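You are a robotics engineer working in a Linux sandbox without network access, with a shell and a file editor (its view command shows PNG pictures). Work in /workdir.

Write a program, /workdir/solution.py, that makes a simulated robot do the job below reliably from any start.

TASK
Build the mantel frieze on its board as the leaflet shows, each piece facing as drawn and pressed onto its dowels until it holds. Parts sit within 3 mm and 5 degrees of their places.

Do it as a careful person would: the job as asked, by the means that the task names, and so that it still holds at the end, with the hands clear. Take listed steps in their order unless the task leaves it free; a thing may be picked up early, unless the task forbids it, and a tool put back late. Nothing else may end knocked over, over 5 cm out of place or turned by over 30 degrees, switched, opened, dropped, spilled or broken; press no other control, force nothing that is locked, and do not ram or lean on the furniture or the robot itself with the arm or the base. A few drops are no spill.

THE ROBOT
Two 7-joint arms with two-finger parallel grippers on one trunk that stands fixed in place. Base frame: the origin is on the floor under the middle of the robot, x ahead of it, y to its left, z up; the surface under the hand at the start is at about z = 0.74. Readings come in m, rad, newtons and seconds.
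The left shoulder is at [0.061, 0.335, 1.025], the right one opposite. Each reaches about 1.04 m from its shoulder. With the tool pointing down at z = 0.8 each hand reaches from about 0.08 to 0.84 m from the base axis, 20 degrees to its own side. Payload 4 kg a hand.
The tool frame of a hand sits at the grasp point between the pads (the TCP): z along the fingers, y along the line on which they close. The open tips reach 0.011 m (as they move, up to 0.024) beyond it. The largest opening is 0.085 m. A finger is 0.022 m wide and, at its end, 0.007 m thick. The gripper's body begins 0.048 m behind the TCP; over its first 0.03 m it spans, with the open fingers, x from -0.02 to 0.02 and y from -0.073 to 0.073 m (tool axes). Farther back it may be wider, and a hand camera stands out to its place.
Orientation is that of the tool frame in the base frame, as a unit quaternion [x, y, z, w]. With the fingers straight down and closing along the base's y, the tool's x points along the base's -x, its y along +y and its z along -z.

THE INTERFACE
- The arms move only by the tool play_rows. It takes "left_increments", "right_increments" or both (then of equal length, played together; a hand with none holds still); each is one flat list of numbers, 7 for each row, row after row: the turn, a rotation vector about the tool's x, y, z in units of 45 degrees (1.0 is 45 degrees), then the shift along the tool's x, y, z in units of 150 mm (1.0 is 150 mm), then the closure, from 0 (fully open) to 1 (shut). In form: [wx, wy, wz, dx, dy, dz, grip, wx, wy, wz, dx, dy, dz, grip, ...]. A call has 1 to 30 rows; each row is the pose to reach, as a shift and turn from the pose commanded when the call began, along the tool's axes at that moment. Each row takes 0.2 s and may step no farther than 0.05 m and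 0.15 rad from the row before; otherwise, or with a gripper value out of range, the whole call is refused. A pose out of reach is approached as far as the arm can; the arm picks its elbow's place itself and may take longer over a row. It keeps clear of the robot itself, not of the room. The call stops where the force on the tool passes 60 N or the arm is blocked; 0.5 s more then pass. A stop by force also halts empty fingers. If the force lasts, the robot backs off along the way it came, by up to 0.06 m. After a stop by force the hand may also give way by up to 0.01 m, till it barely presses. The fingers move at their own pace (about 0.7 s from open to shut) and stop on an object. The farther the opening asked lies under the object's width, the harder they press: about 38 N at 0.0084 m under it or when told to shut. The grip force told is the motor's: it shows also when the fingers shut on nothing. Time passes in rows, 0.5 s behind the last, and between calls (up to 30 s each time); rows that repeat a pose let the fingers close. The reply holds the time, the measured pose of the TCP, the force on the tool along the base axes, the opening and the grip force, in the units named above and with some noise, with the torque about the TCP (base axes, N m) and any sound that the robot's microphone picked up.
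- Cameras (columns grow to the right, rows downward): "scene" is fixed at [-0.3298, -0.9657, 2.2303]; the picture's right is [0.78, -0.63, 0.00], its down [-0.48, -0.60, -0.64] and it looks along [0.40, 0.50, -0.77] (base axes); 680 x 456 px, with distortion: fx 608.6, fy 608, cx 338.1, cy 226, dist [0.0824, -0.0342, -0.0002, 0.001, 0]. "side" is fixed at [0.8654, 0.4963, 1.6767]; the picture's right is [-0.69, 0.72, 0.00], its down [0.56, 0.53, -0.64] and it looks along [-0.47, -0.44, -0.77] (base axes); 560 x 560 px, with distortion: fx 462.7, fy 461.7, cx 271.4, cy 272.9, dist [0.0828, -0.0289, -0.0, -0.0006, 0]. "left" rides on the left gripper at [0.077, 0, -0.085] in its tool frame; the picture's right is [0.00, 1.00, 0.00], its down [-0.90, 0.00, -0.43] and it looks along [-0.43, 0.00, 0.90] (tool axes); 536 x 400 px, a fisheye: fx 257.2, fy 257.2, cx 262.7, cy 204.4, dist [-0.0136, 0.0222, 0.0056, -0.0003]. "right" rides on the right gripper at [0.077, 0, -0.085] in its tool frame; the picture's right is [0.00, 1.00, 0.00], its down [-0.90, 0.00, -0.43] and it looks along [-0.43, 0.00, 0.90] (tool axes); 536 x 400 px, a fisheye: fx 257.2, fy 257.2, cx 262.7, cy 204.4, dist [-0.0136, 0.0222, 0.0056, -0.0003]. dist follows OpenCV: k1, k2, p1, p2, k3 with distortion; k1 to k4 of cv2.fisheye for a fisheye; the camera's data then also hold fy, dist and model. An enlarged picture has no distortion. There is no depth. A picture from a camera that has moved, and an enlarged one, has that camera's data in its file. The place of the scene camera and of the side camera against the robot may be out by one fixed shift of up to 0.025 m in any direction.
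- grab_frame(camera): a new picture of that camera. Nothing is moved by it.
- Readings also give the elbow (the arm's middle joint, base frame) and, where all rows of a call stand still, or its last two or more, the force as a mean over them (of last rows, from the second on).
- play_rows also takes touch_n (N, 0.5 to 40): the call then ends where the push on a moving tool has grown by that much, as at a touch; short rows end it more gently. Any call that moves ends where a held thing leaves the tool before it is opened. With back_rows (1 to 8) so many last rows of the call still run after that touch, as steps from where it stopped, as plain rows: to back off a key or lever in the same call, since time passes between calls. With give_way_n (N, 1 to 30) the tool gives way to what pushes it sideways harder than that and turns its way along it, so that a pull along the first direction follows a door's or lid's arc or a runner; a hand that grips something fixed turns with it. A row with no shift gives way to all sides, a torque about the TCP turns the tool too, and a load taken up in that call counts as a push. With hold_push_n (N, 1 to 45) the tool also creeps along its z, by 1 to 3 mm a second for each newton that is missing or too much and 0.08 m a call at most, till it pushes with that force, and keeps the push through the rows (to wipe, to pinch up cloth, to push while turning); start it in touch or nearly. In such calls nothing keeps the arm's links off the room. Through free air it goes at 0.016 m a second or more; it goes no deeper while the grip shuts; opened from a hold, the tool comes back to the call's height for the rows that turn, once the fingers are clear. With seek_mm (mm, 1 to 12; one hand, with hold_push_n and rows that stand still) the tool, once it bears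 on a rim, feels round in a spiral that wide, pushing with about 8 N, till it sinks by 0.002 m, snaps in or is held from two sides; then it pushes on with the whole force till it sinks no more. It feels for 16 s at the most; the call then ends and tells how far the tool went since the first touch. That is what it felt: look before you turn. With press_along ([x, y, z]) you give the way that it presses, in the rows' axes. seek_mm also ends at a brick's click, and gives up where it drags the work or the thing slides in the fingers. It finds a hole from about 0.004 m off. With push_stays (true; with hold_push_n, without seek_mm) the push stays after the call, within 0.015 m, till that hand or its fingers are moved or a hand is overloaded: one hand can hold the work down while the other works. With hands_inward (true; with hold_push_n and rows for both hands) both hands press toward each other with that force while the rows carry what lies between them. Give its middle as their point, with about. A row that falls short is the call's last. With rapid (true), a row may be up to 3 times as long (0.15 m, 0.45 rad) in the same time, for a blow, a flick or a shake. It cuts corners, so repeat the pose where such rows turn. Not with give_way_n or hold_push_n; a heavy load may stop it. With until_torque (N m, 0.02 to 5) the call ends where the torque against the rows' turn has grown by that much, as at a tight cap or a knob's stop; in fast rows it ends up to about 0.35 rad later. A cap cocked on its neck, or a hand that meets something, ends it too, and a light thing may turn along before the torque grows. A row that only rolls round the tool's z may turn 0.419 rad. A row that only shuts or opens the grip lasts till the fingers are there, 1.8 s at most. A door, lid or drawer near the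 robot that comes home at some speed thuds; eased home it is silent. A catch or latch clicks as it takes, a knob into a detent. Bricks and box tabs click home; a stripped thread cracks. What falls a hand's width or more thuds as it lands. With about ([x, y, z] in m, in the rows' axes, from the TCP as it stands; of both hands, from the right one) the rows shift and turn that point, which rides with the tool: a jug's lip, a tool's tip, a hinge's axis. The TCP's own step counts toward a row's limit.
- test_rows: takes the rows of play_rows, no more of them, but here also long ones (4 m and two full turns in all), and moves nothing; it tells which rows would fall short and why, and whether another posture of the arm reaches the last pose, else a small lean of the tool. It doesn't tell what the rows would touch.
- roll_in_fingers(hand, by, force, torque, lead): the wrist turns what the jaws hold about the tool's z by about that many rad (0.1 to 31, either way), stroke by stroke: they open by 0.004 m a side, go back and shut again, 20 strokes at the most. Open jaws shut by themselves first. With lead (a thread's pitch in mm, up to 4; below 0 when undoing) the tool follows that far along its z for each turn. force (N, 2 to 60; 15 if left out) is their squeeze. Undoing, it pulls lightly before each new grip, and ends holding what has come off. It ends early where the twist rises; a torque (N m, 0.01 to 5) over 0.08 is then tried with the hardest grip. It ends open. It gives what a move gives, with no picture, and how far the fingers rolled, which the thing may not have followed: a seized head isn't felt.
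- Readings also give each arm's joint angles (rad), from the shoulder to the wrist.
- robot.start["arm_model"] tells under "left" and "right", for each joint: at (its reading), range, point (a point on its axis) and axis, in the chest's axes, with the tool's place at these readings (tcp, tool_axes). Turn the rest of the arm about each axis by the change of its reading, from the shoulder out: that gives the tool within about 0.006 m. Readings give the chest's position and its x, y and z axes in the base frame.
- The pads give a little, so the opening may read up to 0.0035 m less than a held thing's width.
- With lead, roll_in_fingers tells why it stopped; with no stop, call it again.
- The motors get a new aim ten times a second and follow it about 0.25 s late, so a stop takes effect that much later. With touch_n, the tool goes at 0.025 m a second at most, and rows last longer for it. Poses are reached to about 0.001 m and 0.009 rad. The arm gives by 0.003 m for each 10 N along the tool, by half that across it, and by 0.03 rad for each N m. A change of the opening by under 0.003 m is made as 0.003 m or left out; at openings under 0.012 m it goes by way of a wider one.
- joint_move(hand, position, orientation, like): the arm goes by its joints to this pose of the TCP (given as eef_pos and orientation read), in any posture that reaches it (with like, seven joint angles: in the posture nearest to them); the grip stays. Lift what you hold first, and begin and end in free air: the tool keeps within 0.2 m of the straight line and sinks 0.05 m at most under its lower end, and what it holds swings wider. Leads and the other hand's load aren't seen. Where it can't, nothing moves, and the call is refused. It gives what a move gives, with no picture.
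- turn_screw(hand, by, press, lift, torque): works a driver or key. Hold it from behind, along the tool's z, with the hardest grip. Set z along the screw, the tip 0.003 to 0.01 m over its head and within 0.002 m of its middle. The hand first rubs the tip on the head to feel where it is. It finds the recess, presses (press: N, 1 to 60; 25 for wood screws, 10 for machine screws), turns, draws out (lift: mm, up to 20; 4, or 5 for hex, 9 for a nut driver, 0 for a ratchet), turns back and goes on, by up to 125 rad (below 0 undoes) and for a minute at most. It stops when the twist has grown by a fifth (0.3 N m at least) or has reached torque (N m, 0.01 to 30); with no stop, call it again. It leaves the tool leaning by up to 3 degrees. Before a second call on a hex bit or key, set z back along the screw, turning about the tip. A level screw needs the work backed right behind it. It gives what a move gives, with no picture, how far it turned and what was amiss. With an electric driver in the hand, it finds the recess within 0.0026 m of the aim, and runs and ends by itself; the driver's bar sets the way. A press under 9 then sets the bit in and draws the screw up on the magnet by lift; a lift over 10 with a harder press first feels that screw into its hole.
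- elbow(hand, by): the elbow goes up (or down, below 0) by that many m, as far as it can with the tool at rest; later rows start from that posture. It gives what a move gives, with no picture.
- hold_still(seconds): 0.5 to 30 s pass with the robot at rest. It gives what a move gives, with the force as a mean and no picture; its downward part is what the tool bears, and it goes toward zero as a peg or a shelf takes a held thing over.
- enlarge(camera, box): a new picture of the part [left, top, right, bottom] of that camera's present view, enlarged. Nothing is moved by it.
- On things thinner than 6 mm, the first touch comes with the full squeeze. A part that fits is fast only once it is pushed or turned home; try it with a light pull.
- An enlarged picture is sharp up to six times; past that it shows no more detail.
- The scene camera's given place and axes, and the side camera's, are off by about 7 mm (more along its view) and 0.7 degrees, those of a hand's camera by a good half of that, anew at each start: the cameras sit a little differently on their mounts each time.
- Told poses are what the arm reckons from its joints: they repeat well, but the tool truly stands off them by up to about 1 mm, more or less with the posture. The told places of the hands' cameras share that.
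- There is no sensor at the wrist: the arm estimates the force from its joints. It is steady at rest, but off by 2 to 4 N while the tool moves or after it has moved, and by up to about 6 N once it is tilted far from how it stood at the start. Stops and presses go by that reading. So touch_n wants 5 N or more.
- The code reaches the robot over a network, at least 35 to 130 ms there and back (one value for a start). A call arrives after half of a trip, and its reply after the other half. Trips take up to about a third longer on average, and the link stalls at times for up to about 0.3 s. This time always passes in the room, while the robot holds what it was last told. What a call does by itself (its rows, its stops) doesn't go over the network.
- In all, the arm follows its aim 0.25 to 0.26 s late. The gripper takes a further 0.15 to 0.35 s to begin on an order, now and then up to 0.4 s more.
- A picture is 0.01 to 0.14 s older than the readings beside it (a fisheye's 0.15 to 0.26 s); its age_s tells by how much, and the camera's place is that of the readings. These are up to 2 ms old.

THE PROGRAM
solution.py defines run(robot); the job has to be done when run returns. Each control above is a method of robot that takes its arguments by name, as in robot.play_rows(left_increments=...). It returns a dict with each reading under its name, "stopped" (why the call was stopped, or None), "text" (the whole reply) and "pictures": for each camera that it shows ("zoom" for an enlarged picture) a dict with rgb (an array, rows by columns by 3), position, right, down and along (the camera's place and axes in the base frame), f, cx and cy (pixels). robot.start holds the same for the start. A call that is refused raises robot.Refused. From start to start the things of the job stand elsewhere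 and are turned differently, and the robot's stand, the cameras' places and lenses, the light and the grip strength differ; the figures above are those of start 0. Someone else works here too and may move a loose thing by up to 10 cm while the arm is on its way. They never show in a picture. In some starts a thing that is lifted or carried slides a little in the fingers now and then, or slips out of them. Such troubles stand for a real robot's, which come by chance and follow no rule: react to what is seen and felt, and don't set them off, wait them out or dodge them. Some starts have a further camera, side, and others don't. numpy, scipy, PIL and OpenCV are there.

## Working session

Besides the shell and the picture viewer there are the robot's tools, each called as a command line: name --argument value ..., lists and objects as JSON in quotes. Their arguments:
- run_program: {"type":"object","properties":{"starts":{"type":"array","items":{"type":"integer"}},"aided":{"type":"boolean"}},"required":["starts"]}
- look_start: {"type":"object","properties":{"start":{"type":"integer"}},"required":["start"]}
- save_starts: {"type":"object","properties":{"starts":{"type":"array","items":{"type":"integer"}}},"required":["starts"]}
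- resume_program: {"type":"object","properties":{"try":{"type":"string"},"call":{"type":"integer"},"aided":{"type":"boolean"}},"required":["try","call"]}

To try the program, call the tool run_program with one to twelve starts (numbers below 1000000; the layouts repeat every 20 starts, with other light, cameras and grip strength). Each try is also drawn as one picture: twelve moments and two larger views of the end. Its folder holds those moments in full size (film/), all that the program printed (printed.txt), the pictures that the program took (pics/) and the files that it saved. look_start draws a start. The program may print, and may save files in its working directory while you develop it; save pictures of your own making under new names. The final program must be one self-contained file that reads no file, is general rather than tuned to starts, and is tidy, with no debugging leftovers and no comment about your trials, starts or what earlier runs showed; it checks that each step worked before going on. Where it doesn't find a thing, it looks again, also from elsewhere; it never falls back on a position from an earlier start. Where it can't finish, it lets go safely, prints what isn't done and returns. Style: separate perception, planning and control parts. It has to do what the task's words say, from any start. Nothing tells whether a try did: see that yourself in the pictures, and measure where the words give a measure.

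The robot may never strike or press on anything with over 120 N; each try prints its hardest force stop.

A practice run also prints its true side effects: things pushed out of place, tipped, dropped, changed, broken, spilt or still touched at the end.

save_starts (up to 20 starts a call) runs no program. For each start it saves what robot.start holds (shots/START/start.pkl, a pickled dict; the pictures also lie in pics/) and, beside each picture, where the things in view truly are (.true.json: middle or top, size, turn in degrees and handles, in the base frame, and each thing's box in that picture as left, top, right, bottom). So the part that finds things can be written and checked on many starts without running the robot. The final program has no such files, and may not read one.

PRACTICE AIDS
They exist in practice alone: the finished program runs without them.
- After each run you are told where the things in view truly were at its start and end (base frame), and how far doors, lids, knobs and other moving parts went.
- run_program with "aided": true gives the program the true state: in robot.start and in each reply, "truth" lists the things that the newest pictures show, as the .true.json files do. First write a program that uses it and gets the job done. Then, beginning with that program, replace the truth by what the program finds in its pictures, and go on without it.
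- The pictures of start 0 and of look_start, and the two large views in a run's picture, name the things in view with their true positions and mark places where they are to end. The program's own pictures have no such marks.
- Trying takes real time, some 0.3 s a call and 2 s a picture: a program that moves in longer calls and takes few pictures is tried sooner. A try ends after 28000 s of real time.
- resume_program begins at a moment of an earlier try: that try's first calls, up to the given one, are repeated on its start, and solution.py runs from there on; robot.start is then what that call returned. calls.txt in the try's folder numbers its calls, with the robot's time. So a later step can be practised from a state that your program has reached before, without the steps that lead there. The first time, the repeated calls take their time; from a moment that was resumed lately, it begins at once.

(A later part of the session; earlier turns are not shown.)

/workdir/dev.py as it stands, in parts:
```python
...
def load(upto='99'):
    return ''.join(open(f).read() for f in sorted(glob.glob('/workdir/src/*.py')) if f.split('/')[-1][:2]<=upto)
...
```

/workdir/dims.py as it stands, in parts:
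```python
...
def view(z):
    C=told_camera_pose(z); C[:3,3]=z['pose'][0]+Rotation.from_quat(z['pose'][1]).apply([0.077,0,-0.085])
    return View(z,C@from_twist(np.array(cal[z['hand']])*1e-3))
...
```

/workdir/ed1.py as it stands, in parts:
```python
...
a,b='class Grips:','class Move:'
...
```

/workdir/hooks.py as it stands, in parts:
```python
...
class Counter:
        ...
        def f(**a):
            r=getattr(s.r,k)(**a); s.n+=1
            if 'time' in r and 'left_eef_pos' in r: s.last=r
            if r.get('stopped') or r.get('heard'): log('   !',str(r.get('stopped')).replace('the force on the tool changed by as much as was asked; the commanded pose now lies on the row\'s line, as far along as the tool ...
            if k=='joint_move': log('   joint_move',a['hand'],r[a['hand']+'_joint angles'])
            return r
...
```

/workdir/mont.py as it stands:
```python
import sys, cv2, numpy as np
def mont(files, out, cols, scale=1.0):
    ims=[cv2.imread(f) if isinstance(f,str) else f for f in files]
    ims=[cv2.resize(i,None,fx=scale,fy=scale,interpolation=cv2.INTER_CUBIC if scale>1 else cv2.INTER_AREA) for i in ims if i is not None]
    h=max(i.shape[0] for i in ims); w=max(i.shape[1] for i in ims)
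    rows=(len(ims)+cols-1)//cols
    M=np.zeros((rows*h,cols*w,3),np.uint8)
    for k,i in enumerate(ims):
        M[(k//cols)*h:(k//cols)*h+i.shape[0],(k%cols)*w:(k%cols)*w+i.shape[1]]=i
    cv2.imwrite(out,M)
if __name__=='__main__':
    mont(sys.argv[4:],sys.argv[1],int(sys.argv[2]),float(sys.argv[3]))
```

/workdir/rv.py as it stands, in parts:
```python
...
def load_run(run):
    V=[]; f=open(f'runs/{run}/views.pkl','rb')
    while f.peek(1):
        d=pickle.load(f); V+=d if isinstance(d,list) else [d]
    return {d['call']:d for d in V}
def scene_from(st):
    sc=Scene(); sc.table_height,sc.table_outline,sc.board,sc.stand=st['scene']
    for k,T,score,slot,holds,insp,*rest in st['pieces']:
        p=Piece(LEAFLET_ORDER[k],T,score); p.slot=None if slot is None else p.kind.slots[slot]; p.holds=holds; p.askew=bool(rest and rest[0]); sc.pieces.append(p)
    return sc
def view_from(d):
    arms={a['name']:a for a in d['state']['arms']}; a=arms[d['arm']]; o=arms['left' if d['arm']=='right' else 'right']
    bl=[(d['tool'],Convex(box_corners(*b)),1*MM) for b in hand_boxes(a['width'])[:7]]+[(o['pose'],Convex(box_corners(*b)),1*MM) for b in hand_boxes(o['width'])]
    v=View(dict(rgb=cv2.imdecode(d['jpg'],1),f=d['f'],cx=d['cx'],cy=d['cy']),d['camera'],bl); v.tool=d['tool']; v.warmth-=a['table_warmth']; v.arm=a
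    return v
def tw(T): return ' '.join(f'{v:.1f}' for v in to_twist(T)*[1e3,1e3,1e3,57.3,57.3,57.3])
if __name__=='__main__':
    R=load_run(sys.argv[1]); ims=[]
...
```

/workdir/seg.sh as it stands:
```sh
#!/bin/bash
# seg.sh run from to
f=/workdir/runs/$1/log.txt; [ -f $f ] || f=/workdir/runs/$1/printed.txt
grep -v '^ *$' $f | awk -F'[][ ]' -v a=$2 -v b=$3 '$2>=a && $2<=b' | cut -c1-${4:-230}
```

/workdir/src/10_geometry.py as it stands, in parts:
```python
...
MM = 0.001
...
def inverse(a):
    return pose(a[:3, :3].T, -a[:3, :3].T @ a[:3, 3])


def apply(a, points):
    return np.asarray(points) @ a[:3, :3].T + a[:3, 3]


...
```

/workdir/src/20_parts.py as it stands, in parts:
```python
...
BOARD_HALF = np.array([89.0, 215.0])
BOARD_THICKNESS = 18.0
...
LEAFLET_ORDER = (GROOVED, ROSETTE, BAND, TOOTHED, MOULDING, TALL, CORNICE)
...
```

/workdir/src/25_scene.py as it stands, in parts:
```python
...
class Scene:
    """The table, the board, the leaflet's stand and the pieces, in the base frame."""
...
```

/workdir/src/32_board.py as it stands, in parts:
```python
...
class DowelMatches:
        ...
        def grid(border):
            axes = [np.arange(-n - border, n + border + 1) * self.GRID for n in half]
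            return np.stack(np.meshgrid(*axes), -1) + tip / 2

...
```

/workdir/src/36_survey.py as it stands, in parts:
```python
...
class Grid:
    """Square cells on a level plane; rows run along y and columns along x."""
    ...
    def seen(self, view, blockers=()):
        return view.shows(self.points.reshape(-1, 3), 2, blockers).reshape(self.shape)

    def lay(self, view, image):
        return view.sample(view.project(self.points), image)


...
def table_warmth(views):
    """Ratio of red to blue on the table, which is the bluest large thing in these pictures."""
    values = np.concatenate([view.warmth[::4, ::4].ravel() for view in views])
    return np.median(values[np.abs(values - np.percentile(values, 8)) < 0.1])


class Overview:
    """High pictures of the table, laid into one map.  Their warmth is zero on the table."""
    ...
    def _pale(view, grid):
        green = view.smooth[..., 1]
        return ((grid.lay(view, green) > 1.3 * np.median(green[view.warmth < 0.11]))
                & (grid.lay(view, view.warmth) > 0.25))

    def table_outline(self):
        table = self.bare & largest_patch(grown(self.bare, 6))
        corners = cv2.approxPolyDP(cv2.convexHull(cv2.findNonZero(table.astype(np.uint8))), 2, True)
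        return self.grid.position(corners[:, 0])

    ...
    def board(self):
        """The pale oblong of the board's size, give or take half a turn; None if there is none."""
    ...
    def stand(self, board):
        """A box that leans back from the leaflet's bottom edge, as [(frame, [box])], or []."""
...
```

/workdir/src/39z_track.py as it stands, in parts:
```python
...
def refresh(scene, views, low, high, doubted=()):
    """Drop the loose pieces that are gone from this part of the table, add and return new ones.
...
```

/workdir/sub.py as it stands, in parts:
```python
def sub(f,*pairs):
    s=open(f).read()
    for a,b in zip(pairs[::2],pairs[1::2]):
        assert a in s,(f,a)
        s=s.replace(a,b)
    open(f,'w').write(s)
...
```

View /workdir/v/a.png

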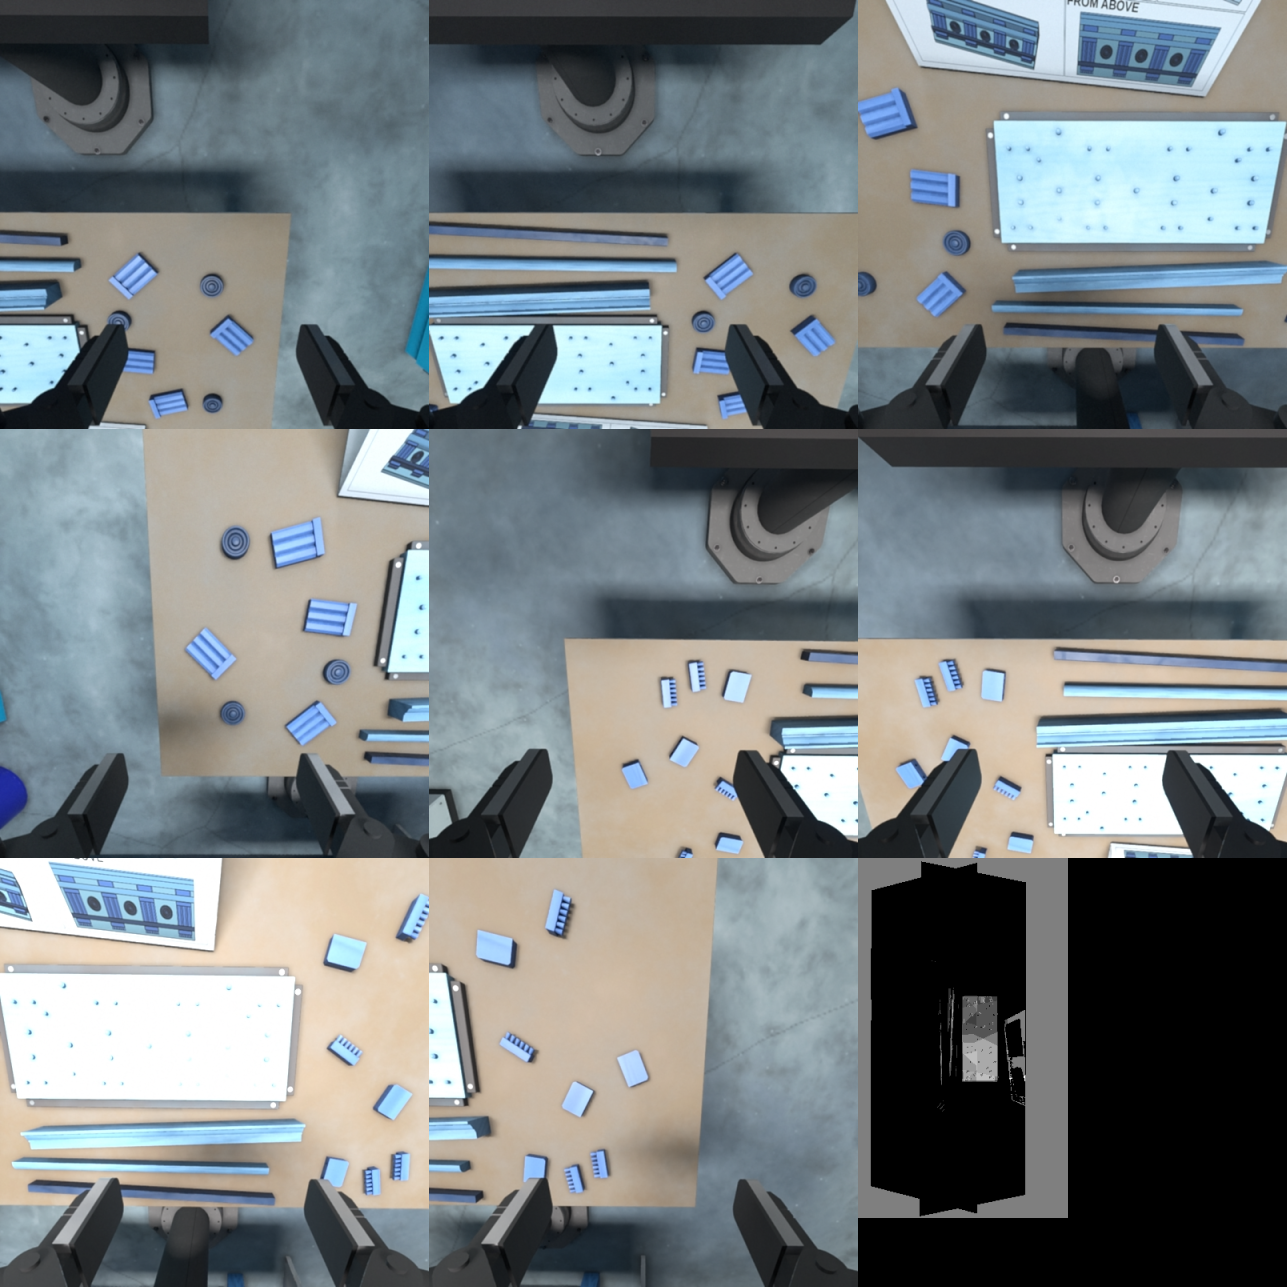

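```bash
cd /workdir; ls runs | tr '\n' ' '; echo; ./seg.sh 044_start86 28 110 200 | head -40; cat dev.py; df -h /workdir | tail -1
```

```text
018_start0 018_start2 018_start3 018_start4 018_start5 018_start6 019_start5 020_start1 020_start5 021_start10 021_start11 021_start12 021_start13 021_start6 021_start7 021_start8 021_start9 022_start13 023_start13 023_start6 023_start9 024_start14 024_start15 024_start16 025_start15 026_start20 026_start21 026_start22 026_start23 027_start24 027_start25 027_start28 027_start41 028_start30 028_start31 028_start34 028_start36 029_start34 030_start32 030_start37 030_start38 030_start39 031_start46 031_start47 031_start49 031_start53 031_start55 031_start59 032_start60 032_start61 032_start62 032_start63 032_start64 032_start65 032_start66 032_start67 032_start68 032_start69 032_start70 032_start71 033_start65 034_start65 035_start65 036_start65 037_start65 038_start72 038_start73 038_start74 038_start75 038_start76 038_start77 038_start78 038_start79 039_start60 040_start60 041_start60 042_start60 043_start60 044_start80 044_start81 044_start82 044_start83 044_start84 044_start85 044_start86 044_start87 044_start88 044_start89 044_start90 044_start91 
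[28 89s 57] SETBACK the board was not found [85.3, 85.3]
[66 196s 130] mount 0.9 -0.4 4.3 0.1 0.2 -0.5 board 709.2 -0.1 757.8 0.1 -0.1 -0.0 rms 0.55 [17, 16, 15, 22, 20]
[81 234s 153] mount 0.4 -3.7 -3.6 -0.1 0.2 -0.2 board 709.3 -0.2 757.8 -0.1 -0.1 0.0 rms 0.45 [17, 16, 16, 18, 21]
[81 234s 192] refresh [4, 3, 1, 5, 1, 3, 1] corn0(0.565,-0.023,2) 1.28, roun0(0.504,0.022,-1) 0.33, dark0(0.455,0.006,177) 0.44, groo0(0.810,0.376,-76) 0.46, groo0(0.528,0.330,-49) 0.48, groo0(0.648,0
[81 234s 192] == checkpoint grooved block
[83 255s 198] refresh [4, 3, 1, 5, 1, 3, 1] groo0(0.527,0.330,-49) 0.51
[83 255s 198] MOVE grooved block left w48 tilt 0/0 to [0.702 0.18  0.758] slot q [-0.374  0.906 -0.663]
[86 262s 201] track True 0.71 0.5 0.5 0.1 0.0 0.2 0.2
[90 268s 203]   picked w48.0 [-0.7  0.8 -2.5]
[92 272s 207]   held 0.60 slide -0.4 0.0 0.0 0.2 0.4 0.0 | at -0.5 0.0 21.9 0.3 -0.7 0.1 |  B 0.4 0.2 -0.1 -0.0 0.1 -0.1
[95 275s 209]   held 0.63 slide 0.0 -0.0 -0.0 0.1 0.0 0.0 | at 0.2 0.0 11.2 0.1 -0.1 0.0 |  B 0.1 0.2 0.1 -0.0 0.0 -0.1
[98 278s 210]   slide   782.3:-2,2,3
[99 278s 211]   held 0.64 slide 0.1 0.0 -0.1 0.1 0.1 -0.0 | at 0.4 -0.1 1.1 0.1 -0.0 0.1 |  B 0.0 0.3 0.1 -0.1 -0.0 -0.2
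[99 278s 211]   release 
[109 292s 216]    ! None snap
[110 294s 217]   push True left tilt 0 z0 796.4  796.9:-4,-2,4 796.8:-6,-1,11 796.6:-7,-0,18 796.0:-7,3,23
[110 294s 217] == checkpoint grooved block
import glob,pickle,sys,time
def load(upto='99'):
    return ''.join(open(f).read() for f in sorted(glob.glob('/workdir/src/*.py')) if f.split('/')[-1][:2]<=upto)
exec(compile(load(),'built','exec'))
np.set_printoptions(precision=4,suppress=True,linewidth=170)
from mont import mont
def draw(view,items,scale=1,text=''):
    im=cv2.resize(view.rgb[...,::-1],None,fx=scale,fy=scale,interpolation=cv2.INTER_CUBIC)
    for k,(shape,place) in enumerate(items):
        p,_=shape.visible_edges(apply(inverse(place),view.eye)); p=apply(place,p); p=p[view.shows(p)]
        for q in (view.project(p)+0.5)*scale-0.5:
            cv2.circle(im,(int(q[0]*16),int(q[1]*16)),10,[(0,255,0),(255,0,255),(0,255,255)][k%3],-1,cv2.LINE_AA,4)
    cv2.putText(im,text,(5,18),0,0.55,(0,0,255),2)
    return im
/dev/vda        252G   12G   70G  15% /
```

```bash
cd /workdir; cat > t51.py <<'E'
from rv import *
import os
def first_views(run,n=8,more=0):
    V=[]; f=open(f'runs/{run}/views.pkl','rb')
    while f.peek(1) and len(V)<n+more:
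        d=pickle.load(f); V+=d if isinstance(d,list) else [d]
    return V[:n+more]
def survey_views(run):
    V=first_views(run)
    if V[0]['call']>15: return None
    views=[view_from(d) for d in V]
    for arm in ('left','right'):
        vs=[v for v in views if v.arm['name']==arm]; ch=table_warmth(vs)
        for v in vs: v.warmth-=ch
    return views
def runs(): return [r for r in sorted(os.listdir('runs')) if os.path.exists(f'runs/{r}/views.pkl') and r>='026']
if __name__=='__main__':
  for run in runs():
    try: views=survey_views(run)
    except Exception as e: print(run,repr(e)); continue
    if not views: continue
    ov=Overview(views,0.74)
    b=ov.board()
    top = Grid(*ov.EXTENT, ov.CELL, ov.height + BOARD_THICKNESS * MM)
    st=sorted(glob.glob(f'runs/{run}/state*.pkl'))
    B=pickle.load(open(st[0],'rb'))['scene'][2]
    loc=apply(inverse(B),top.points); ins=(np.abs(loc[...,:2])<BOARD_HALF*MM-0.01).all(-1)
    out=[]
    for i in (2,6):
        v=views[i]; s=top.seen(v)&ins; g=v.smooth[...,1]
        out.append(f'tab {np.median(g[v.warmth<0.11]):.0f} brd {np.median(top.lay(v,g)[s]):.0f} w {np.median(top.lay(v,v.warmth)[s]):.2f} pale {ov._pale(v,top)[s].mean():.2f}')
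    print(run,' | '.join(out),b is not None and (np.round((b[:2,3]-B[:2,3])*1e3)))
E
python3 t51.py
```

```text
026_start20 tab 153 brd 232 w 0.47 pale 0.84 | tab 133 brd 197 w 0.50 pale 0.85 [-1.  2.]
026_start21 tab 144 brd 204 w 0.48 pale 0.79 | tab 145 brd 245 w 0.43 pale 0.97 [ 0. -4.]
026_start22 tab 125 brd 198 w 0.52 pale 0.88 | tab 126 brd 186 w 0.52 pale 0.85 [ 3. -2.]
026_start23 tab 133 brd 197 w 0.52 pale 0.96 | tab 130 brd 206 w 0.50 pale 0.94 [2. 3.]
027_start24 tab 118 brd 184 w 0.49 pale 0.84 | tab 109 brd 174 w 0.50 pale 0.89 [4. 0.]
027_start25 tab 139 brd 212 w 0.50 pale 0.83 | tab 136 brd 219 w 0.51 pale 0.89 [-0.  1.]
027_start28 tab 138 brd 232 w 0.46 pale 0.99 | tab 118 brd 201 w 0.45 pale 0.99 [-1.  1.]
027_start41 tab 127 brd 205 w 0.49 pale 0.92 | tab 146 brd 252 w 0.41 pale 0.98 [ 2. -0.]
028_start30 tab 168 brd 255 w 0.29 pale 0.85 | tab 132 brd 221 w 0.40 pale 0.99 [-0.  0.]
028_start31 tab 162 brd 254 w 0.35 pale 0.84 | tab 129 brd 210 w 0.45 pale 0.92 [-1.  3.]
028_start34 tab 163 brd 254 w 0.44 pale 0.87 | tab 136 brd 222 w 0.45 pale 0.91 [-1. -1.]
028_start36 tab 172 brd 254 w 0.32 pale 0.62 | tab 129 brd 216 w 0.39 pale 0.97 [-0.  1.]
030_start32 tab 126 brd 192 w 0.52 pale 0.82 | tab 118 brd 188 w 0.51 pale 0.89 [ 0. -2.]
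030_start37 tab 127 brd 212 w 0.43 pale 0.99 | tab 138 brd 236 w 0.42 pale 0.99 [-3.  1.]
030_start38 tab 143 brd 234 w 0.48 pale 0.91 | tab 140 brd 225 w 0.49 pale 0.90 [0. 1.]
030_start39 tab 136 brd 200 w 0.50 pale 0.85 | tab 127 brd 217 w 0.47 pale 0.96 [ 1. -1.]
031_start46 tab 143 brd 236 w 0.37 pale 0.99 | tab 141 brd 242 w 0.42 pale 0.99 [-5. -5.]
031_start47 tab 144 brd 219 w 0.47 pale 0.89 | tab 130 brd 199 w 0.47 pale 0.90 [-2. -1.]
031_start49 tab 150 brd 225 w 0.47 pale 0.87 | tab 155 brd 245 w 0.42 pale 0.89 [-0.  1.]
031_start53 tab 158 brd 254 w 0.37 pale 0.90 | tab 156 brd 250 w 0.40 pale 0.87 [ 1. -1.]
031_start55 tab 147 brd 241 w 0.41 pale 0.92 | tab 148 brd 242 w 0.42 pale 0.90 [-0. -2.]
031_start59 tab 141 brd 206 w 0.50 pale 0.84 | tab 129 brd 221 w 0.47 pale 0.96 [ 5. -5.]
032_start60 tab 156 brd 242 w 0.45 pale 0.85 | tab 135 brd 205 w 0.49 pale 0.87 [2. 0.]
032_start61 tab 137 brd 221 w 0.48 pale 0.91 | tab 127 brd 222 w 0.45 pale 0.97 [0. 5.]
032_start62 tab 124 brd 204 w 0.51 pale 0.88 | tab 128 brd 197 w 0.50 pale 0.90 [ 0. -1.]
032_start63 tab 111 brd 168 w 0.52 pale 0.87 | tab 138 brd 218 w 0.49 pale 0.91 [-2.  1.]
032_start64 tab 129 brd 198 w 0.49 pale 0.83 | tab 125 brd 198 w 0.49 pale 0.89 [ 0. -4.]
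032_start65 tab 140 brd 208 w 0.49 pale 0.78 | tab 130 brd 212 w 0.49 pale 0.92 [ 1. -2.]
032_start66 tab 126 brd 217 w 0.45 pale 0.98 | tab 144 brd 248 w 0.42 pale 0.99 [-3. -0.]
032_start67 tab 114 brd 180 w 0.52 pale 0.91 | tab 129 brd 199 w 0.52 pale 0.91 [-4. -3.]
032_start68 tab 132 brd 226 w 0.39 pale 0.99 | tab 139 brd 233 w 0.29 pale 0.86 [-1. -1.]
032_start69 tab 141 brd 213 w 0.51 pale 0.88 | tab 120 brd 198 w 0.51 pale 0.91 [-5. -0.]
032_start70 tab 134 brd 223 w 0.42 pale 0.99 | tab 144 brd 242 w 0.41 pale 0.99 [ 1. -1.]
032_start71 tab 128 brd 203 w 0.48 pale 0.87 | tab 125 brd 211 w 0.48 pale 0.93 [-1. -0.]
038_start72 tab 131 brd 202 w 0.48 pale 0.82 | tab 135 brd 208 w 0.49 pale 0.87 [-0. -1.]
038_start73 tab 120 brd 196 w 0.47 pale 0.90 | tab 136 brd 226 w 0.46 pale 0.93 [ 2. -1.]
038_start74 tab 140 brd 218 w 0.43 pale 0.87 | tab 145 brd 236 w 0.42 pale 0.91 [-3.  0.]
038_start75 tab 151 brd 238 w 0.39 pale 0.90 | tab 158 brd 251 w 0.40 pale 0.90 [-1. -1.]
038_start76 tab 135 brd 220 w 0.48 pale 0.92 | tab 113 brd 197 w 0.46 pale 0.97 [-1. -0.]
038_start77 tab 133 brd 218 w 0.41 pale 0.99 | tab 170 brd 255 w 0.22 pale 0.28 [-1.  5.]
038_start78 tab 132 brd 214 w 0.45 pale 0.90 | tab 110 brd 182 w 0.48 pale 0.92 [-2. -0.]
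038_start79 tab 102 brd 151 w 0.51 pale 0.86 | tab 126 brd 217 w 0.49 pale 0.97 [-1.  5.]
044_start80 tab 134 brd 207 w 0.49 pale 0.78 | tab 137 brd 211 w 0.50 pale 0.92 [ 1. -2.]
044_start81 tab 148 brd 233 w 0.43 pale 0.91 | tab 161 brd 255 w 0.27 pale 0.66 [-2.  1.]
044_start82 tab 125 brd 206 w 0.51 pale 0.88 | tab 126 brd 190 w 0.52 pale 0.88 [-0.  0.]
044_start83 tab 138 brd 203 w 0.51 pale 0.85 | tab 168 brd 254 w 0.45 pale 0.90 [2. 4.]
044_start84 tab 133 brd 199 w 0.49 pale 0.81 | tab 127 brd 202 w 0.49 pale 0.88 [ 0. -0.]
044_start85 tab 127 brd 197 w 0.49 pale 0.84 | tab 134 brd 211 w 0.49 pale 0.88 [2. 4.]
044_start86 tab 144 brd 243 w 0.36 pale 0.99 | tab 208 brd 255 w 0.19 pale 0.00 False
044_start87 tab 127 brd 197 w 0.51 pale 0.89 | tab 130 brd 201 w 0.51 pale 0.89 [-0.  0.]
044_start88 tab 147 brd 244 w 0.45 pale 0.99 | tab 132 brd 224 w 0.44 pale 0.99 [ 5. -3.]
044_start89 tab 120 brd 179 w 0.50 pale 0.86 | tab 138 brd 223 w 0.49 pale 0.91 [2. 1.]
044_start90 tab 125 brd 210 w 0.46 pale 0.99 | tab 156 brd 255 w 0.36 pale 0.99 [1. 1.]
044_start91 tab 184 brd 255 w 0.26 pale 0.40 | tab 148 brd 233 w 0.35 pale 0.86 [0. 1.]
```

```bash
cd /workdir; cat src/38_pieces.py; cat sub.py
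```

```text
# ======================================================================================
# Perception, part 4: loose pieces
# ======================================================================================

class WoodMap:
    """Where pictures show wood on the table: +1 in all of them, -1 not in one of them, 0 unseen."""

    CELL = 1.5 * MM

    def __init__(self, views, scene, low, high):
        self.views, self.scene = views, scene
        self.grid = Grid(low, high, self.CELL, scene.table_height + 3 * MM)
        on_table = scene.inside_table(self.grid.points) > 0.008
        blockers = scene.fixed_blockers()
        self.framed = np.any([self.grid.seen(view) for view in views], 0)
        self.seen = np.array([self.grid.seen(view, blockers) & on_table for view in views])
        wood = np.array([self.grid.lay(view, view.warmth) > 0.36 for view in views])
        self.field = np.where((self.seen & ~wood).any(0), -1, self.seen.any(0)).astype(np.float32)
        self.field[(self.field > 0) & ~grown(grown(self.field > 0, -1), 1)] = 0

    def views_of(self, point):
        column, row = np.clip(np.round((point[:2] - self.grid.low) / self.CELL).astype(int), 0,
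                              np.subtract(self.grid.shape[::-1], 1))
        views = [view for view, seen in zip(self.views, self.seen) if seen[row, column]] or self.views
        return sorted(views, key=lambda view: np.linalg.norm(view.eye[:2] - point[:2]))

    def outline(self, kind, place, views, origin=None, shape=None):
        """The cells that the piece covers in all of these views."""
        origin = self.grid.low if origin is None else origin
        solids = [kind.hull] if kind is not TOOTHED else kind.shape.solids
        common = np.ones(shape or self.grid.shape, bool)
        for view in views:
            mask = np.zeros(common.shape, np.uint8)
            for solid in solids:
                rays = apply(place, solid.corners) - view.eye
                points = view.eye + rays * (self.grid.height - view.eye[2]) / rays[:, 2:]
                fill(mask, (points[:, :2] - origin) / self.CELL)
            common &= mask > 0
        return common

    def compare(self, piece):
        """How much of the piece's outline is in view, how much of that is wood, and of its rim."""
        inside = self.outline(piece.kind, piece.pose, self.views_of(piece.middle))
        rim = grown(inside, 4) & ~grown(inside, 1)
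        whole = piece.kind.cover(piece.pose) / self.CELL ** 2
        seen = (self.field[inside] != 0).sum()
        return (seen / max(inside.sum(), whole), (self.field[inside] > 0).sum() / max(seen, 1),
                (self.field[rim] > 0).sum() / max(rim.sum(), 1))

    def lacks(self, piece):
        """Whether the pictures show bare table where the core of this piece should be."""
        core = grown(self.outline(piece.kind, piece.pose, self.views_of(piece.middle)), -2)
        seen = self.field[core & (self.field != 0)]
        return len(seen) * self.CELL ** 2 > 0.12 * piece.kind.cover(piece.pose) and np.mean(seen > 0) < 0.7

    def _cover(self, piece):
        return grown(self.outline(piece.kind, piece.pose, self.views_of(piece.middle)), 2)

    def explain(self, piece):
        self.field[self._cover(piece) & (self.field > 0)] = 0

    def is_convincing(self, piece):
        """A small piece that the pictures cut off might be the end of a strip."""
        if piece is None or piece.score < 0.02:
            return False
        return self.compare(piece)[0] > 0.6 if piece.kind.is_long else (
            self.compare(piece)[0] > 0.3 and self.framed[self._cover(piece)].mean() > 0.95)

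    def guesses(self, blob):
        """Kinds and poses whose outlines suit this patch of wood, with their merits."""
        cells = np.argwhere(blob)[:, ::-1]
        middle = cells.mean(0).round().astype(int)
        spread, axes = np.linalg.eigh(np.cov(cells.T))
        length, direction = np.sqrt(12 * spread[1]) * self.CELL, np.arctan2(*axes[::-1, 1])
        centre = np.r_[self.grid.position(middle), self.scene.table_height]
        views = self.views_of(centre)[:3]
        green = self.grid.lay(views[0], views[0].smooth[..., 1])
        around = grown(blob, 10) & (self.field < 0)
        is_dark = around.any() and np.percentile(green[blob], 70) < 0.95 * np.median(green[around])
        found = []
        for kind in self.scene.wanted(length > 0.16):
            half = int((np.linalg.norm(kind.high - kind.low) / 2 + 0.025) / self.CELL)
            slack = np.minimum((cells.max(0) - cells.min(0)) // 2 + 2, 60 if kind.is_long else 30)
            size, origin = 2 * (half + slack) + 1, centre[:2] - half * self.CELL
            patch = cv2.getRectSubPix(np.pad(self.field, 1), tuple(map(int, size)), tuple(middle + 1.0))
            yaws = (direction - np.pi / 2 + np.add.outer([0, np.pi], np.arange(-3, 4) * 0.6 * DEG).ravel()
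                    if kind.is_long else [0.0] if kind is ROSETTE else np.arange(0, 360, 12) * DEG)
            for rest in kind.rests:
                scored = []
                for yaw in yaws:
                    place = shift(*centre) @ turn(EZ, yaw) @ rest
                    inside = self.outline(kind, place, views, origin, (2 * half + 1,) * 2)
                    pattern = (1.6 * inside - 0.6 * grown(inside, 3)).astype(np.float32)
                    _, merit, _, at = cv2.minMaxLoc(cv2.matchTemplate(patch, pattern, cv2.TM_CCORR))
                    scored.append((merit, yaw, shift(*(at - slack) * self.CELL) @ place))
                while scored:
                    merit, yaw, place = max(scored, key=lambda entry: entry[0])
                    found.append((merit * (1 if kind.is_dark == is_dark else 0.7), kind, place))
                    scored = [entry for entry in scored if abs(wrap(entry[1] - yaw)) > 50 * DEG]
        return sorted(found, key=lambda entry: -entry[0]), views

    def identify(self, blob, blockers):
        """The piece that explains a patch of wood best, or None."""
        guesses, views = self.guesses(blob)
        best = None
        for merit, kind, place in guesses[:16]:
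            if merit < 0.6 * guesses[0][0]:
                break
            fit = fit_on_table(views, kind, place, blockers)
            piece = Piece(kind, kind.settled(fit.pose, self.scene.table_height))
            _, wood, rim = self.compare(piece)
            piece.score = fit.evidence * (wood * (1 - rim) * merit / guesses[0][0]) ** 2
            if best is None or piece.score > best.score:
                best = piece
        return best

    def pieces(self):
        """Every piece that the map shows, apart from those already explained."""
        found = []
        while True:
            blob = largest_patch(self.field > 0)
            if blob.sum() * self.CELL ** 2 < 350 * MM ** 2:
                return found
            piece = self.identify(blob, [b for other in found for b in other.blockers()])
            left = (self.field > 0).sum()
            if self.is_convincing(piece):
                found.append(piece)
                self.explain(piece)
            if left - (self.field > 0).sum() < 30:
                self.field[blob] = 0


def match_end_face(view, kind, place, slides):
    """The share of a strip's nearer end face whose outline shows as an edge, at best among these
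    slides; and the pose where it does."""
    end = np.sign(apply(inverse(place), view.eye)[1]) * kind.high[1]
    edges = kind.shape.edges[np.abs(kind.shape.edges[:, 1] - end) < 0.01 * MM]
    points = apply(place, edges[:, :3])
    along = unit(view.project(apply(place, edges[:, :3] + edges[:, 3:6] * MM)) - view.project(points))
    across = along[:, ::-1] * (-1, 1) * 0.4 * MM * view.f / np.linalg.norm(points[0] - view.eye)
    pixels = view.project(points + slides[:, None])
    one, other = view.sample(pixels + across), view.sample(pixels - across)
    contrast = np.linalg.norm(one - other, axis=2) / (np.linalg.norm(one + other, axis=2) / 2 + 60)
    shares = np.minimum(contrast / 0.07, 1).mean(1)
    return shares.max(), shift(*slides[shares.argmax()]) @ place


def read_profile(scene, piece, end_view, views):
    """Tell from its end face which strip this is, how it lies and which way it faces.
    Returns the share of that face's outline that the picture bears out."""
    lengthwise, height = np.arctan2(piece.pose[1, 1], piece.pose[0, 1]), scene.table_height
    lying = shift(*piece.middle[:2], height) @ turn(EZ, lengthwise - np.pi / 2)
    slides = Grid((-6 * MM, -12 * MM), (6 * MM, 12 * MM), 0.4 * MM, 0).points.reshape(-1, 3) @ lying[:3, :3].T
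    readings = [(*match_end_face(end_view, kind, lying @ turn(EZ, yaw) @ rest, slides), kind)
                for kind in scene.wanted(True) for yaw in (0, np.pi) for rest in kind.rests]
    share, place, piece.kind = max(readings, key=lambda reading: reading[0])
    piece.pose = piece.kind.settled(fit_on_table(views, piece.kind, place).pose, height)
    return share


def read_holes(scene, view, piece):
    """The band looks the same rolled half over, but for its holes.  Roll its pose to suit the face that
    the picture shows; False if the picture cannot tell."""
    kind, shades = piece.kind, []
    rolled = piece.pose @ shift(*kind.middle) @ turn(EY, np.pi) @ shift(*-kind.middle)
    facing, averted = sorted((piece.pose, rolled), key=lambda place: apply(inverse(place), view.eye)[2])
    blockers = scene.fixed_blockers() + scene.blockers(scene.near(piece, 0.08))
    for hole in kind.holes * MM:
        spots = Grid(hole - (2 * MM, 5 * MM), hole + (2 * MM, 5 * MM), 0.5 * MM, 0).points.reshape(-1, 3)
        lines = apply(facing, spots + np.array([0, -7, 7])[:, None, None] * MM * EY)
        is_square = unit(lines[0, 0] - view.eye) @ facing[:3, 2] > 0.45
        if is_square and view.shows(lines.reshape(-1, 3), blockers=blockers).all():
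            here, *beside = view.sample(view.project(lines), view.smooth[..., 1]) + 5
            shades.append((here / np.min(beside, 0)).min())
    if shades:
        piece.pose = facing if min(shades) < 0.75 else averted
    return bool(shades)


def fit_on_table(views, kind, guess, blockers=(), error=4 * MM):
    """Fit a piece that rests on the table."""
    middle = apply(guess, kind.middle)
    scale = min(np.linalg.norm(view.eye - middle) / view.f for view in views)
    reach = int(np.clip(1.3 * error / scale, 4, 26))
    spread = [error, error, 0.7 * MM, 0.004, 0.004, error / kind.high[1]]
    reaches = [r for r in (reach, 2 * reach // 3, reach // 3) if r > 3] + [3, 3]
    return fit_shape(views, kind.shape, guess, spread, reaches, shift(*middle), blockers, 500)


def sub(f,*pairs):
    s=open(f).read()
    for a,b in zip(pairs[::2],pairs[1::2]):
        assert a in s,(f,a)
        s=s.replace(a,b)
    open(f,'w').write(s)
def between(f,a,b):
    s=open(f).read(); i=s.index(a); return s[i:s.index(b,i)] if b else s[i:]
```

```bash
cd /workdir; cat src/39z_track.py src/60_control.py
```

```text
# ======================================================================================
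# Perception, part 6: keeping the scene up to date
# ======================================================================================

def refresh(scene, views, low, high, doubted=()):
    """Drop the loose pieces that are gone from this part of the table, add and return new ones.
    Doubted pieces are identified anew; a strip that lies too close to others for that is taken as it was."""
    wood = WoodMap(views, scene, low, high)
    gone = [piece for piece in scene.loose if wood.lacks(piece)]
    scene.forget([*gone, *doubted])
    for piece in scene.loose:
        wood.explain(piece)
    found = wood.pieces()
    for piece in doubted:
        strips = [other for other in scene.loose + found if other.kind.is_long]
        is_taken = any(other.distance_to(piece.middle) < 3 * MM for other in strips)
        if piece.kind.is_long and piece not in gone and not is_taken:
            found.append(piece)
    scene.pieces += found
    scene.is_stale |= any(scene.surplus(piece.kind) < 0 for piece in gone if piece not in doubted)
    return found


def add_fallen(scene, views, kind, point, outward=EY):
    """Look in these views for a piece that need not lie flat; add it to the scene and return it, or None."""
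    piece = find_fallen(scene, views, kind, point, outward)
    if piece:
        piece.askew = gap_round(scene, piece) < LEANING and off_rest(scene, piece) > 2 * MM
        piece.pose = piece.pose if piece.askew else kind.settled(piece.pose, scene.table_height)
        piece.inspected = piece.askew
        scene.pieces.append(piece)
    return piece


def search(scene, views, kind, point, radius):
    """Look in these views for a small piece of this kind that the scene lacks, and add it."""
    low, high = point[:2] - radius, point[:2] + radius
    found = refresh(scene, views, low, high)
    if not any(piece.kind is kind and gap_round(scene, piece) >= 8 * MM for piece in found):
        scene.forget(found)
        add_fallen(scene, views, kind, point)
        refresh(scene, views, low, high)


def track(scene, view, piece):
    """Refine the pose of a loose piece from close by; False if it is no longer there."""
    if piece.askew:
        fit, is_wood = fit_freely(scene, [view], piece, 1.5 * MM, piece.middle), True
    else:
        blockers = scene.blockers(scene.near(piece, 0.08))
        fit = max((fit_on_table([view], piece.kind, shift(*offset) @ piece.pose, blockers, 3 * MM)
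                   for offset in ((0, 0), *circle(2.2 * MM, 6))), key=lambda fit: fit.support)
        wood = WoodMap([view], scene, piece.middle[:2] - 0.1, piece.middle[:2] + 0.1)
        is_wood = wood.compare(Piece(piece.kind, fit.pose))[1] > 0.85
    if fit.support < FOUND or not is_wood:
        return False
    piece.pose = fit.pose
    return True


def fit_board_near(scene, view, guess, focus, spread, reaches):
    """Fit the board to one view, by its dowels, its edges and the pieces on it."""
    about = [piece for piece in scene.pieces if view.shows(piece.outline_points(), -40, ()).any()]
    fixed = [piece for piece in about if piece.slot is not None]

    def match(place, reach):
        for piece in fixed:
            piece.pose = place @ piece.slot
        blockers = scene.blockers(about, 1.0 * MM)
        found = [DowelMatches(view, place, 0.35 * reach, blockers),
                 EdgeMatches(view, BOARD_OUTLINE, place, reach, blockers)]
        for piece in fixed:
            others = scene.blockers([other for other in about if other is not piece])
            found.append(EdgeMatches(view, piece.kind.shape, piece.pose, reach, others, 250))
            found[-1].points = apply(piece.slot, found[-1].points)
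        return found

    fit = Fit(match, guess, spread, reaches, shift(*focus))
    scene.set_board(scene.board)
    return fit


def board_in_view(scene, view, guess, focus):
    """The pose of the board, which lies on the table, as this view has it round the focus."""
    spread = [1.2 * MM, 1.2 * MM, 0.4 * MM, 0.0015, 0.0015, 0.003]
    return fit_board_near(scene, view, guess, focus, spread, (7, 4, 3)).pose


def board_rise(scene, view, lying, focus, suspected):
    """How far the board, which is loose between its fences, has been lifted at the focus."""
    spread = [1.2 * MM, 1.2 * MM, 2.5 * MM, 0.015, 0.008, 0.003]
    fit = max((fit_board_near(scene, view, shift(z=height) @ lying, focus, spread, (9, 5, 3))
               for height in (0, suspected)), key=lambda fit: fit.agreement.sum())
    return (apply(fit.pose @ inverse(lying), focus) - focus)[2]


def locate_held(scene, views, piece, tool, may_have_slid):
    """Fit a piece that lies flush between the pads, if need be from several first guesses."""
    def about_pads(axis, angle):
        return shift(z=0.012) @ turn(axis, angle) @ shift(z=-0.012)

    held, is_long = inverse(tool) @ piece.pose, piece.kind.is_long
    pinched = held[:3, np.abs(held[1, :3]).argmax()]
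    held = about_pads(EX, -np.arctan(pinched[2] / pinched[1])) @ held
    slides = [np.eye(4)]
    if may_have_slid:
        slides += [shift(x * MM, 0, z * MM) for x, z in ((0, 4), (0, 8), (0, 12), (0, 16), (0, 20), (0, -4),
                                                         (4, 0), (-4, 0), (4, 4), (-4, 4), (8, 0), (-8, 0))]
        slides += [about_pads(EY, angle * DEG * (0.15 if is_long else 1)) for angle in (8, -8, 16, -16)]
    spread = [3 * MM, 0.8 * MM, 3 * MM, *((0.002, 0.02) if is_long else (0.01, 0.06)), 0.015]
    blockers = scene.blockers(scene.near(piece, 0.08))
    fits = [fit_shape(views, piece.kind.shape, guess, spread, (10, 6, 4, 3), tool, blockers, 500)
            for guess in tool @ np.array(slides) @ held]
    return max(fits, key=lambda fit: fit.support + 0.03 * (fit is fits[0]))


# ======================================================================================
# Control, part 1: the arms, through the robot's calls
# ======================================================================================

class Setback(Exception):
    """A step did not work out; the job goes on from a fresh look."""


class GiveUp(Exception):
    """The job cannot be finished."""


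TROUBLES = (Setback, ValueError, IndexError, cv2.error)     # a picture may also defeat the arithmetic


class Arm:
    """One arm: its readings, the pose it was last told to take, its camera and its load."""

    def __init__(self, name, start):
        self.name = name
        self.side = 1 if name == "left" else -1
        self.read(start)
        self.aim = self.pose
        self.opening = MAX_OPENING
        self.load, self.hold = None, None       # the piece in the fingers; the tool's pose in its frame
        self.load_width = 0.0
        self.lens = start["pictures"][name]
        self.told_mount = inverse(self.pose) @ told_camera_pose(self.lens)
        self.mount = self.told_mount
        self.table_warmth = 0.0
        self.board = None                       # the board's pose as this arm reckons it
        self.reach = Reach(start["arm_model"][name], start)
        self.home = hand_pose((0.35, 0.62 * self.side, 1.0), np.pi)

    def read(self, reply):
        rotation = Rotation.from_quat(reply[self.name + "_orientation"]).as_matrix()
        self.pose = pose(rotation, reply[self.name + "_eef_pos"])
        self.force = np.array(reply.get(self.name + "_mean force", reply[self.name + "_force"]))
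        self.width = reply[self.name + "_gripper_width"]
        self.joints = np.array(reply[self.name + "_joint angles"])

    def rows(self, poses):
        """These poses, and the present opening, in the form that play_rows takes."""
        back, closure = inverse(self.aim), float(np.clip(1 - self.opening / MAX_OPENING, 0, 1))
        twists = [to_twist(back @ p) for p in poses]
        return [float(v) for t in twists for v in (*t[3:] / (np.pi / 4), *t[:3] / 0.15, closure)]

    def lens_box(self, points):
        """The part of the fisheye picture that holds these points."""
        x, y, z = apply(inverse(self.pose @ self.mount), points).T
        radius = np.hypot(x, y) + 1e-9
        angle = np.arctan2(radius, z)
        bent = angle * np.polyval([*self.lens["dist"][::-1], 1], angle ** 2) * self.lens["f"] / radius
        pixels = np.c_[x * bent + self.lens["cx"], y * bent + self.lens["cy"]]
        size = np.array(self.lens["rgb"].shape[1::-1])
        low = np.clip(pixels.min(0), 0, size - 40)
        return [int(v) for v in (*low, *np.clip(pixels.max(0), low + 39, size - 1))]

    def blockers(self, tool, margin, count=None):
        return [(tool, Convex(box_corners(*box)), margin) for box in hand_boxes(self.width)[:count]]


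class Body:
    """Both arms.  A path is a list of tool poses in the base frame, one for each row."""

    def __init__(self, robot):
        self.robot = robot
        self.arms = [Arm(name, robot.start) for name in ("left", "right")]
        self.snapped = False        # a piece has been heard to snap home

    def other(self, arm):
        return self.arms[1 - self.arms.index(arm)]

    def _call(self, control, **arguments):
        try:
            reply = getattr(self.robot, control)(**arguments)
        except self.robot.Refused as refusal:
            raise Setback(f"the robot refused a call: {refusal}")
        self.snapped |= "snap" in str(reply.get("heard", ""))
        return reply

    def _move(self, arm, goal, pressing, control, **arguments):
        """One call that moves the arm toward the goal; False if the robot stopped it early."""
        reply = self._call(control, **arguments)
        for each in self.arms:
            each.read(reply)
        miss = to_twist(inverse(goal) @ arm.pose)
        # Rows count from the pose that the robot commands; the reading tells a part of how that has drifted.
        share = 0 if pressing else 0.4 if np.linalg.norm(miss[:3]) < 1.5 * MM else 0.8
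        arm.aim = arm.pose if reply["stopped"] else goal @ from_twist(share * miss)
        if arm.load and "left the tool" in str(reply["stopped"]):
            raise Setback(f"the {arm.load.kind.name} slipped out of the fingers")
        return not reply["stopped"]

    def play(self, arm, path, pressing=False, **options):
        """Play the path; False if the robot stopped it early."""
        while path:
            path = straight(arm.aim, path[0], 0.048, turn_step=0.145) + path[1:]
            part, path = path[:20], path[20:]
            rows = {arm.name + "_increments": arm.rows(part)}
            if not self._move(arm, part[-1], pressing, "play_rows", **rows, **options):
                return False
        return True

    def change_posture(self, arm, joints):
        """Keep the hand's pose, with the joints as near to these angles as can be."""
        self._move(arm, arm.aim, False, "joint_move", hand=arm.name, position=arm.aim[:3, 3].tolist(),
                   orientation=Rotation.from_matrix(arm.aim[:3, :3]).as_quat().tolist(), like=list(joints))

    def glide(self, arm, goal, step=0.02, rest=2, **options):
        return self.play(arm, straight(arm.aim, goal, step) + [goal] * rest, **options)

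    def set_fingers(self, arm, opening):
        arm.opening = min(opening, MAX_OPENING)
        self.play(arm, [arm.aim], pressing=True)

    def look(self, arm, points, margin=1.0 * MM):
        """An enlarged picture round these points; the view also tells where the tool was."""
        picture = self._call("enlarge", camera=arm.name, box=arm.lens_box(points))["pictures"]["zoom"]
        tool, other = told_camera_pose(picture) @ inverse(arm.told_mount), self.other(arm)
        tool[:3, 3] = arm.pose[:3, 3]       # the picture has the finer attitude, the arm the truer position
        hands = arm.blockers(tool, margin, 7) + other.blockers(other.pose, margin)
        view = View(picture, tool @ arm.mount, hands)
        view.tool = tool
        view.warmth -= arm.table_warmth
        return view

    def look_ahead(self, arm, field, margin=1.0 * MM):
        """A picture of a field that is given in the camera's own frame."""
        return self.look(arm, apply(arm.pose @ arm.mount, field), margin)
```

```bash
cd /workdir; rm -rf src_bak5; cp -r src src_bak5; python3 - <<'E'
from sub import *
sub('src/36_survey.py','''        green = view.smooth[..., 1]
        return ((grid.lay(view, green) > 1.3 * np.median(green[view.warmth < 0.11]))
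                & (grid.lay(view, view.warmth) > 0.25))
''','''        """Cells that are brighter and warmer than the table, or that the camera has burnt out."""
        green = view.smooth[..., 1]
        level, table = grid.lay(view, green), np.median(green[view.warmth < 0.11])
        return (level > 248) | ((level > 1.3 * table) & (grid.lay(view, view.warmth) > 0.25))
''')
E
cat > t52.py <<'E'
from t51 import *
def gained(run,target):
    V=first_views(run)
    if V[0]['call']>15: return None
    base=survey_views(run); gains={}
    for arm,i in (('left',2),('right',6)):
        v=base[i]; gains[arm]=target/np.median(v.smooth[...,1][v.warmth<0.11]) if target else 1
    for d in V:
        im=cv2.imdecode(d['jpg'],1).astype(np.float32)*gains[d['arm']]
        d['jpg']=cv2.imencode('.png',np.clip(im,0,255).astype(np.uint8))[1]
    views=[view_from(d) for d in V]
    for arm in ('left','right'):
        vs=[v for v in views if v.arm['name']==arm]; ch=table_warmth(vs)
        for v in vs: v.warmth-=ch
    return views
if __name__=='__main__':
  target=float(sys.argv[1]); full=int(sys.argv[2])
  for run in runs()[eval('slice(%s)'%sys.argv[3])]:
    views=gained(run,target)
    if not views: continue
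    st=sorted(glob.glob(f'runs/{run}/state*.pkl'),key=lambda s:int(s.split('state')[1][:-4]))
    S=pickle.load(open(st[0],'rb')); sc0=scene_from(S); B=sc0.board
    ov=Overview(views,0.74); b=ov.board(); out=[b is not None and (np.round((b[:2,3]-B[:2,3])*1e3))]
    s=ov.stand(B); out.append(s and np.round((s[0][0][:2,3]-sc0.stand[0][0][:2,3])*1e3))
    if full:
        for v in views: v.camera=v.tool@[a for a in S['arms'] if a['name']==v.arm['name']][0]['mount']
        sc=Scene(); sc.board=B; sc.table_height=sc0.table_height; ov=Overview(views,sc.table_height); sc.table_outline=ov.table_outline(); sc.stand=ov.stand(B) or sc0.stand
        out.append(np.round(np.r_[sc.table_outline.min(0)-sc0.table_outline.min(0),sc.table_outline.max(0)-sc0.table_outline.max(0)]*1e3))
        refresh(sc,views,sc.table_outline.min(0),sc.table_outline.max(0))
        out.append([sum(p.kind is k for p in sc.loose) for k in LEAFLET_ORDER]); out.append([sum(p.kind is k for p in sc0.loose) for k in LEAFLET_ORDER])
    print(run,*out,flush=True)
E
(python3 t52.py 0 0 None > /tmp/a.txt &  python3 t52.py 215 0 None > /tmp/b.txt; wait); paste /tmp/a.txt /tmp/b.txt | cut -c1-120
```

```text
026_start20 [-1.  1.] [0. 4.]	026_start20 [-1.  2.] [0. 4.]
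026_start21 [ 1. -5.] [  0. -16.]	026_start21 [1. 1.] [  0. -16.]
026_start22 [ 3. -2.] [  4. -12.]	026_start22 [ 3. -2.] [  4. -12.]
026_start23 [2. 2.] [0. 4.]	026_start23 [2. 3.] [0. 4.]
027_start24 [2. 2.] [ 4. -4.]	027_start24 [2. 2.] [  0. -12.]
027_start25 [-0.  0.] [ -4. -12.]	027_start25 [-0.  1.] [ -4. -12.]
027_start28 [-0.  1.] [ 0. -8.]	027_start28 [-0.  1.] [ 0. -4.]
027_start41 [ 1. -0.] [  0. -16.]	027_start41 [ 2. -0.] [  0. -16.]
028_start30 [-0.  1.] [ 4. -8.]	028_start30 [-0. -0.] [  8. -16.]
028_start31 [-1.  2.] [8. 8.]	028_start31 [-1.  2.] [8. 8.]
028_start34 [-1. -1.] [4. 8.]	028_start34 [-1. -1.] [4. 8.]
028_start36 [0. 0.] [  4. -12.]	028_start36 [-0. -0.] [108.   0.]
030_start32 [ 0. -2.] [ 8. -8.]	030_start32 [0. 0.] [ 8. -8.]
030_start37 [-3.  1.] [  8. -12.]	030_start37 [-3.  1.] [ 0. -8.]
030_start38 [0. 1.] [4. 4.]	030_start38 [0. 1.] [4. 8.]
030_start39 [ 1. -1.] [ 92. 700.]	030_start39 [ 1. -1.] [ 92. 700.]
031_start46 [-4. -5.] [4. 4.]	031_start46 [-6.  1.] [4. 4.]
031_start47 [-1. -0.] [4. 8.]	031_start47 [-1. -0.] []
031_start49 [0. 1.] [ 4. -4.]	031_start49 [0. 1.] [ 4. -4.]
031_start53 [ 2. -1.] [4. 0.]	031_start53 [ 3. -1.] [4. 0.]
031_start55 [-0. -2.] [ 0. -8.]	031_start55 [-0. -2.] [ 0. -8.]
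031_start59 [ 4. -5.] [4. 8.]	031_start59 [ 4. -5.] [4. 8.]
032_start60 [2. 1.] [ 8. -4.]	032_start60 [2. 1.] [ 8. -4.]
032_start61 [0. 5.] [0. 0.]	032_start61 [0. 4.] [ 0. -4.]
032_start62 [ 0. -1.] [ 0. -4.]	032_start62 [-1. -1.] [ 0. -4.]
032_start63 [-2.  1.] [4. 0.]	032_start63 [-2.  1.] [4. 8.]
032_start64 [ 0. -4.] [ 4. -4.]	032_start64 [1. 2.] [4. 8.]
032_start65 [ 1. -2.] [0. 0.]	032_start65 [ 1. -2.] [0. 0.]
032_start66 [-3. -0.] [-4.  4.]	032_start66 [-4. -1.] [-8.  4.]
032_start67 [-4. -3.] [4. 4.]	032_start67 [-4. -2.] [4. 4.]
032_start68 [-1. -1.] [ 4. -4.]	032_start68 [-1. -0.] []
032_start69 [-5. -0.] [4. 4.]	032_start69 [-1.  5.] [4. 4.]
032_start70 [ 1. -1.] [0. 0.]	032_start70 [1. 2.] [0. 0.]
032_start71 [-2. -1.] [ 0. -4.]	032_start71 [-2. -1.] [ 0. -4.]
038_start72 [-0. -1.] [4. 0.]	038_start72 [ 0. -1.] []
038_start73 [ 2. -1.] [ 0. -4.]	038_start73 [ 1. -1.] [ 0. -4.]
038_start74 [-2.  0.] [ 0. -8.]	038_start74 [-1.  1.] [ 0. -4.]
038_start75 [-1. -1.] [4. 0.]	038_start75 [-1. -2.] [4. 4.]
038_start76 [-1.  1.] [4. 0.]	038_start76 [-2. -0.] [4. 0.]
038_start77 [-0.  5.] [0. 4.]	038_start77 [-1.  4.] [4. 0.]
038_start78 [-2. -1.] [ 0. -4.]	038_start78 [-2.  1.] [ 0. -4.]
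038_start79 [-1.  6.] [ 0. -4.]	038_start79 [-1.  6.] [ 0. -4.]
044_start80 [ 1. -2.] [0. 8.]	044_start80 [ 1. -2.] [0. 8.]
044_start81 [2. 1.] [8. 4.]	044_start81 [-3.  2.] [8. 4.]
044_start82 [-0.  0.] [0. 4.]	044_start82 [0. 0.] [0. 4.]
044_start83 [2. 3.] [ 0. -4.]	044_start83 [2. 3.] [0. 8.]
044_start84 [ 0. -0.] [-4. -4.]	044_start84 [ 0. -0.] [-4. -4.]
044_start85 [3. 3.] [ 4. -4.]	044_start85 [3. 3.] [ 4. -4.]
044_start86 [1. 1.] [4. 0.]	044_start86 [0. 1.] [4. 4.]
044_start87 [-2. -1.] [ 0. -8.]	044_start87 [-3. -3.] [ 0. -8.]
044_start88 [ 5. -3.] [ 8. -8.]	044_start88 [-1. -4.] [ 8. -8.]
044_start89 [1. 0.] [4. 0.]	044_start89 [1. 0.] [4. 0.]
044_start90 [2. 0.] [ 4. -4.]	044_start90 [1. 0.] [ 4. -4.]
044_start91 [0. 1.] [ 8. 12.]	044_start91 [0. 1.] [ 8. 12.]
```

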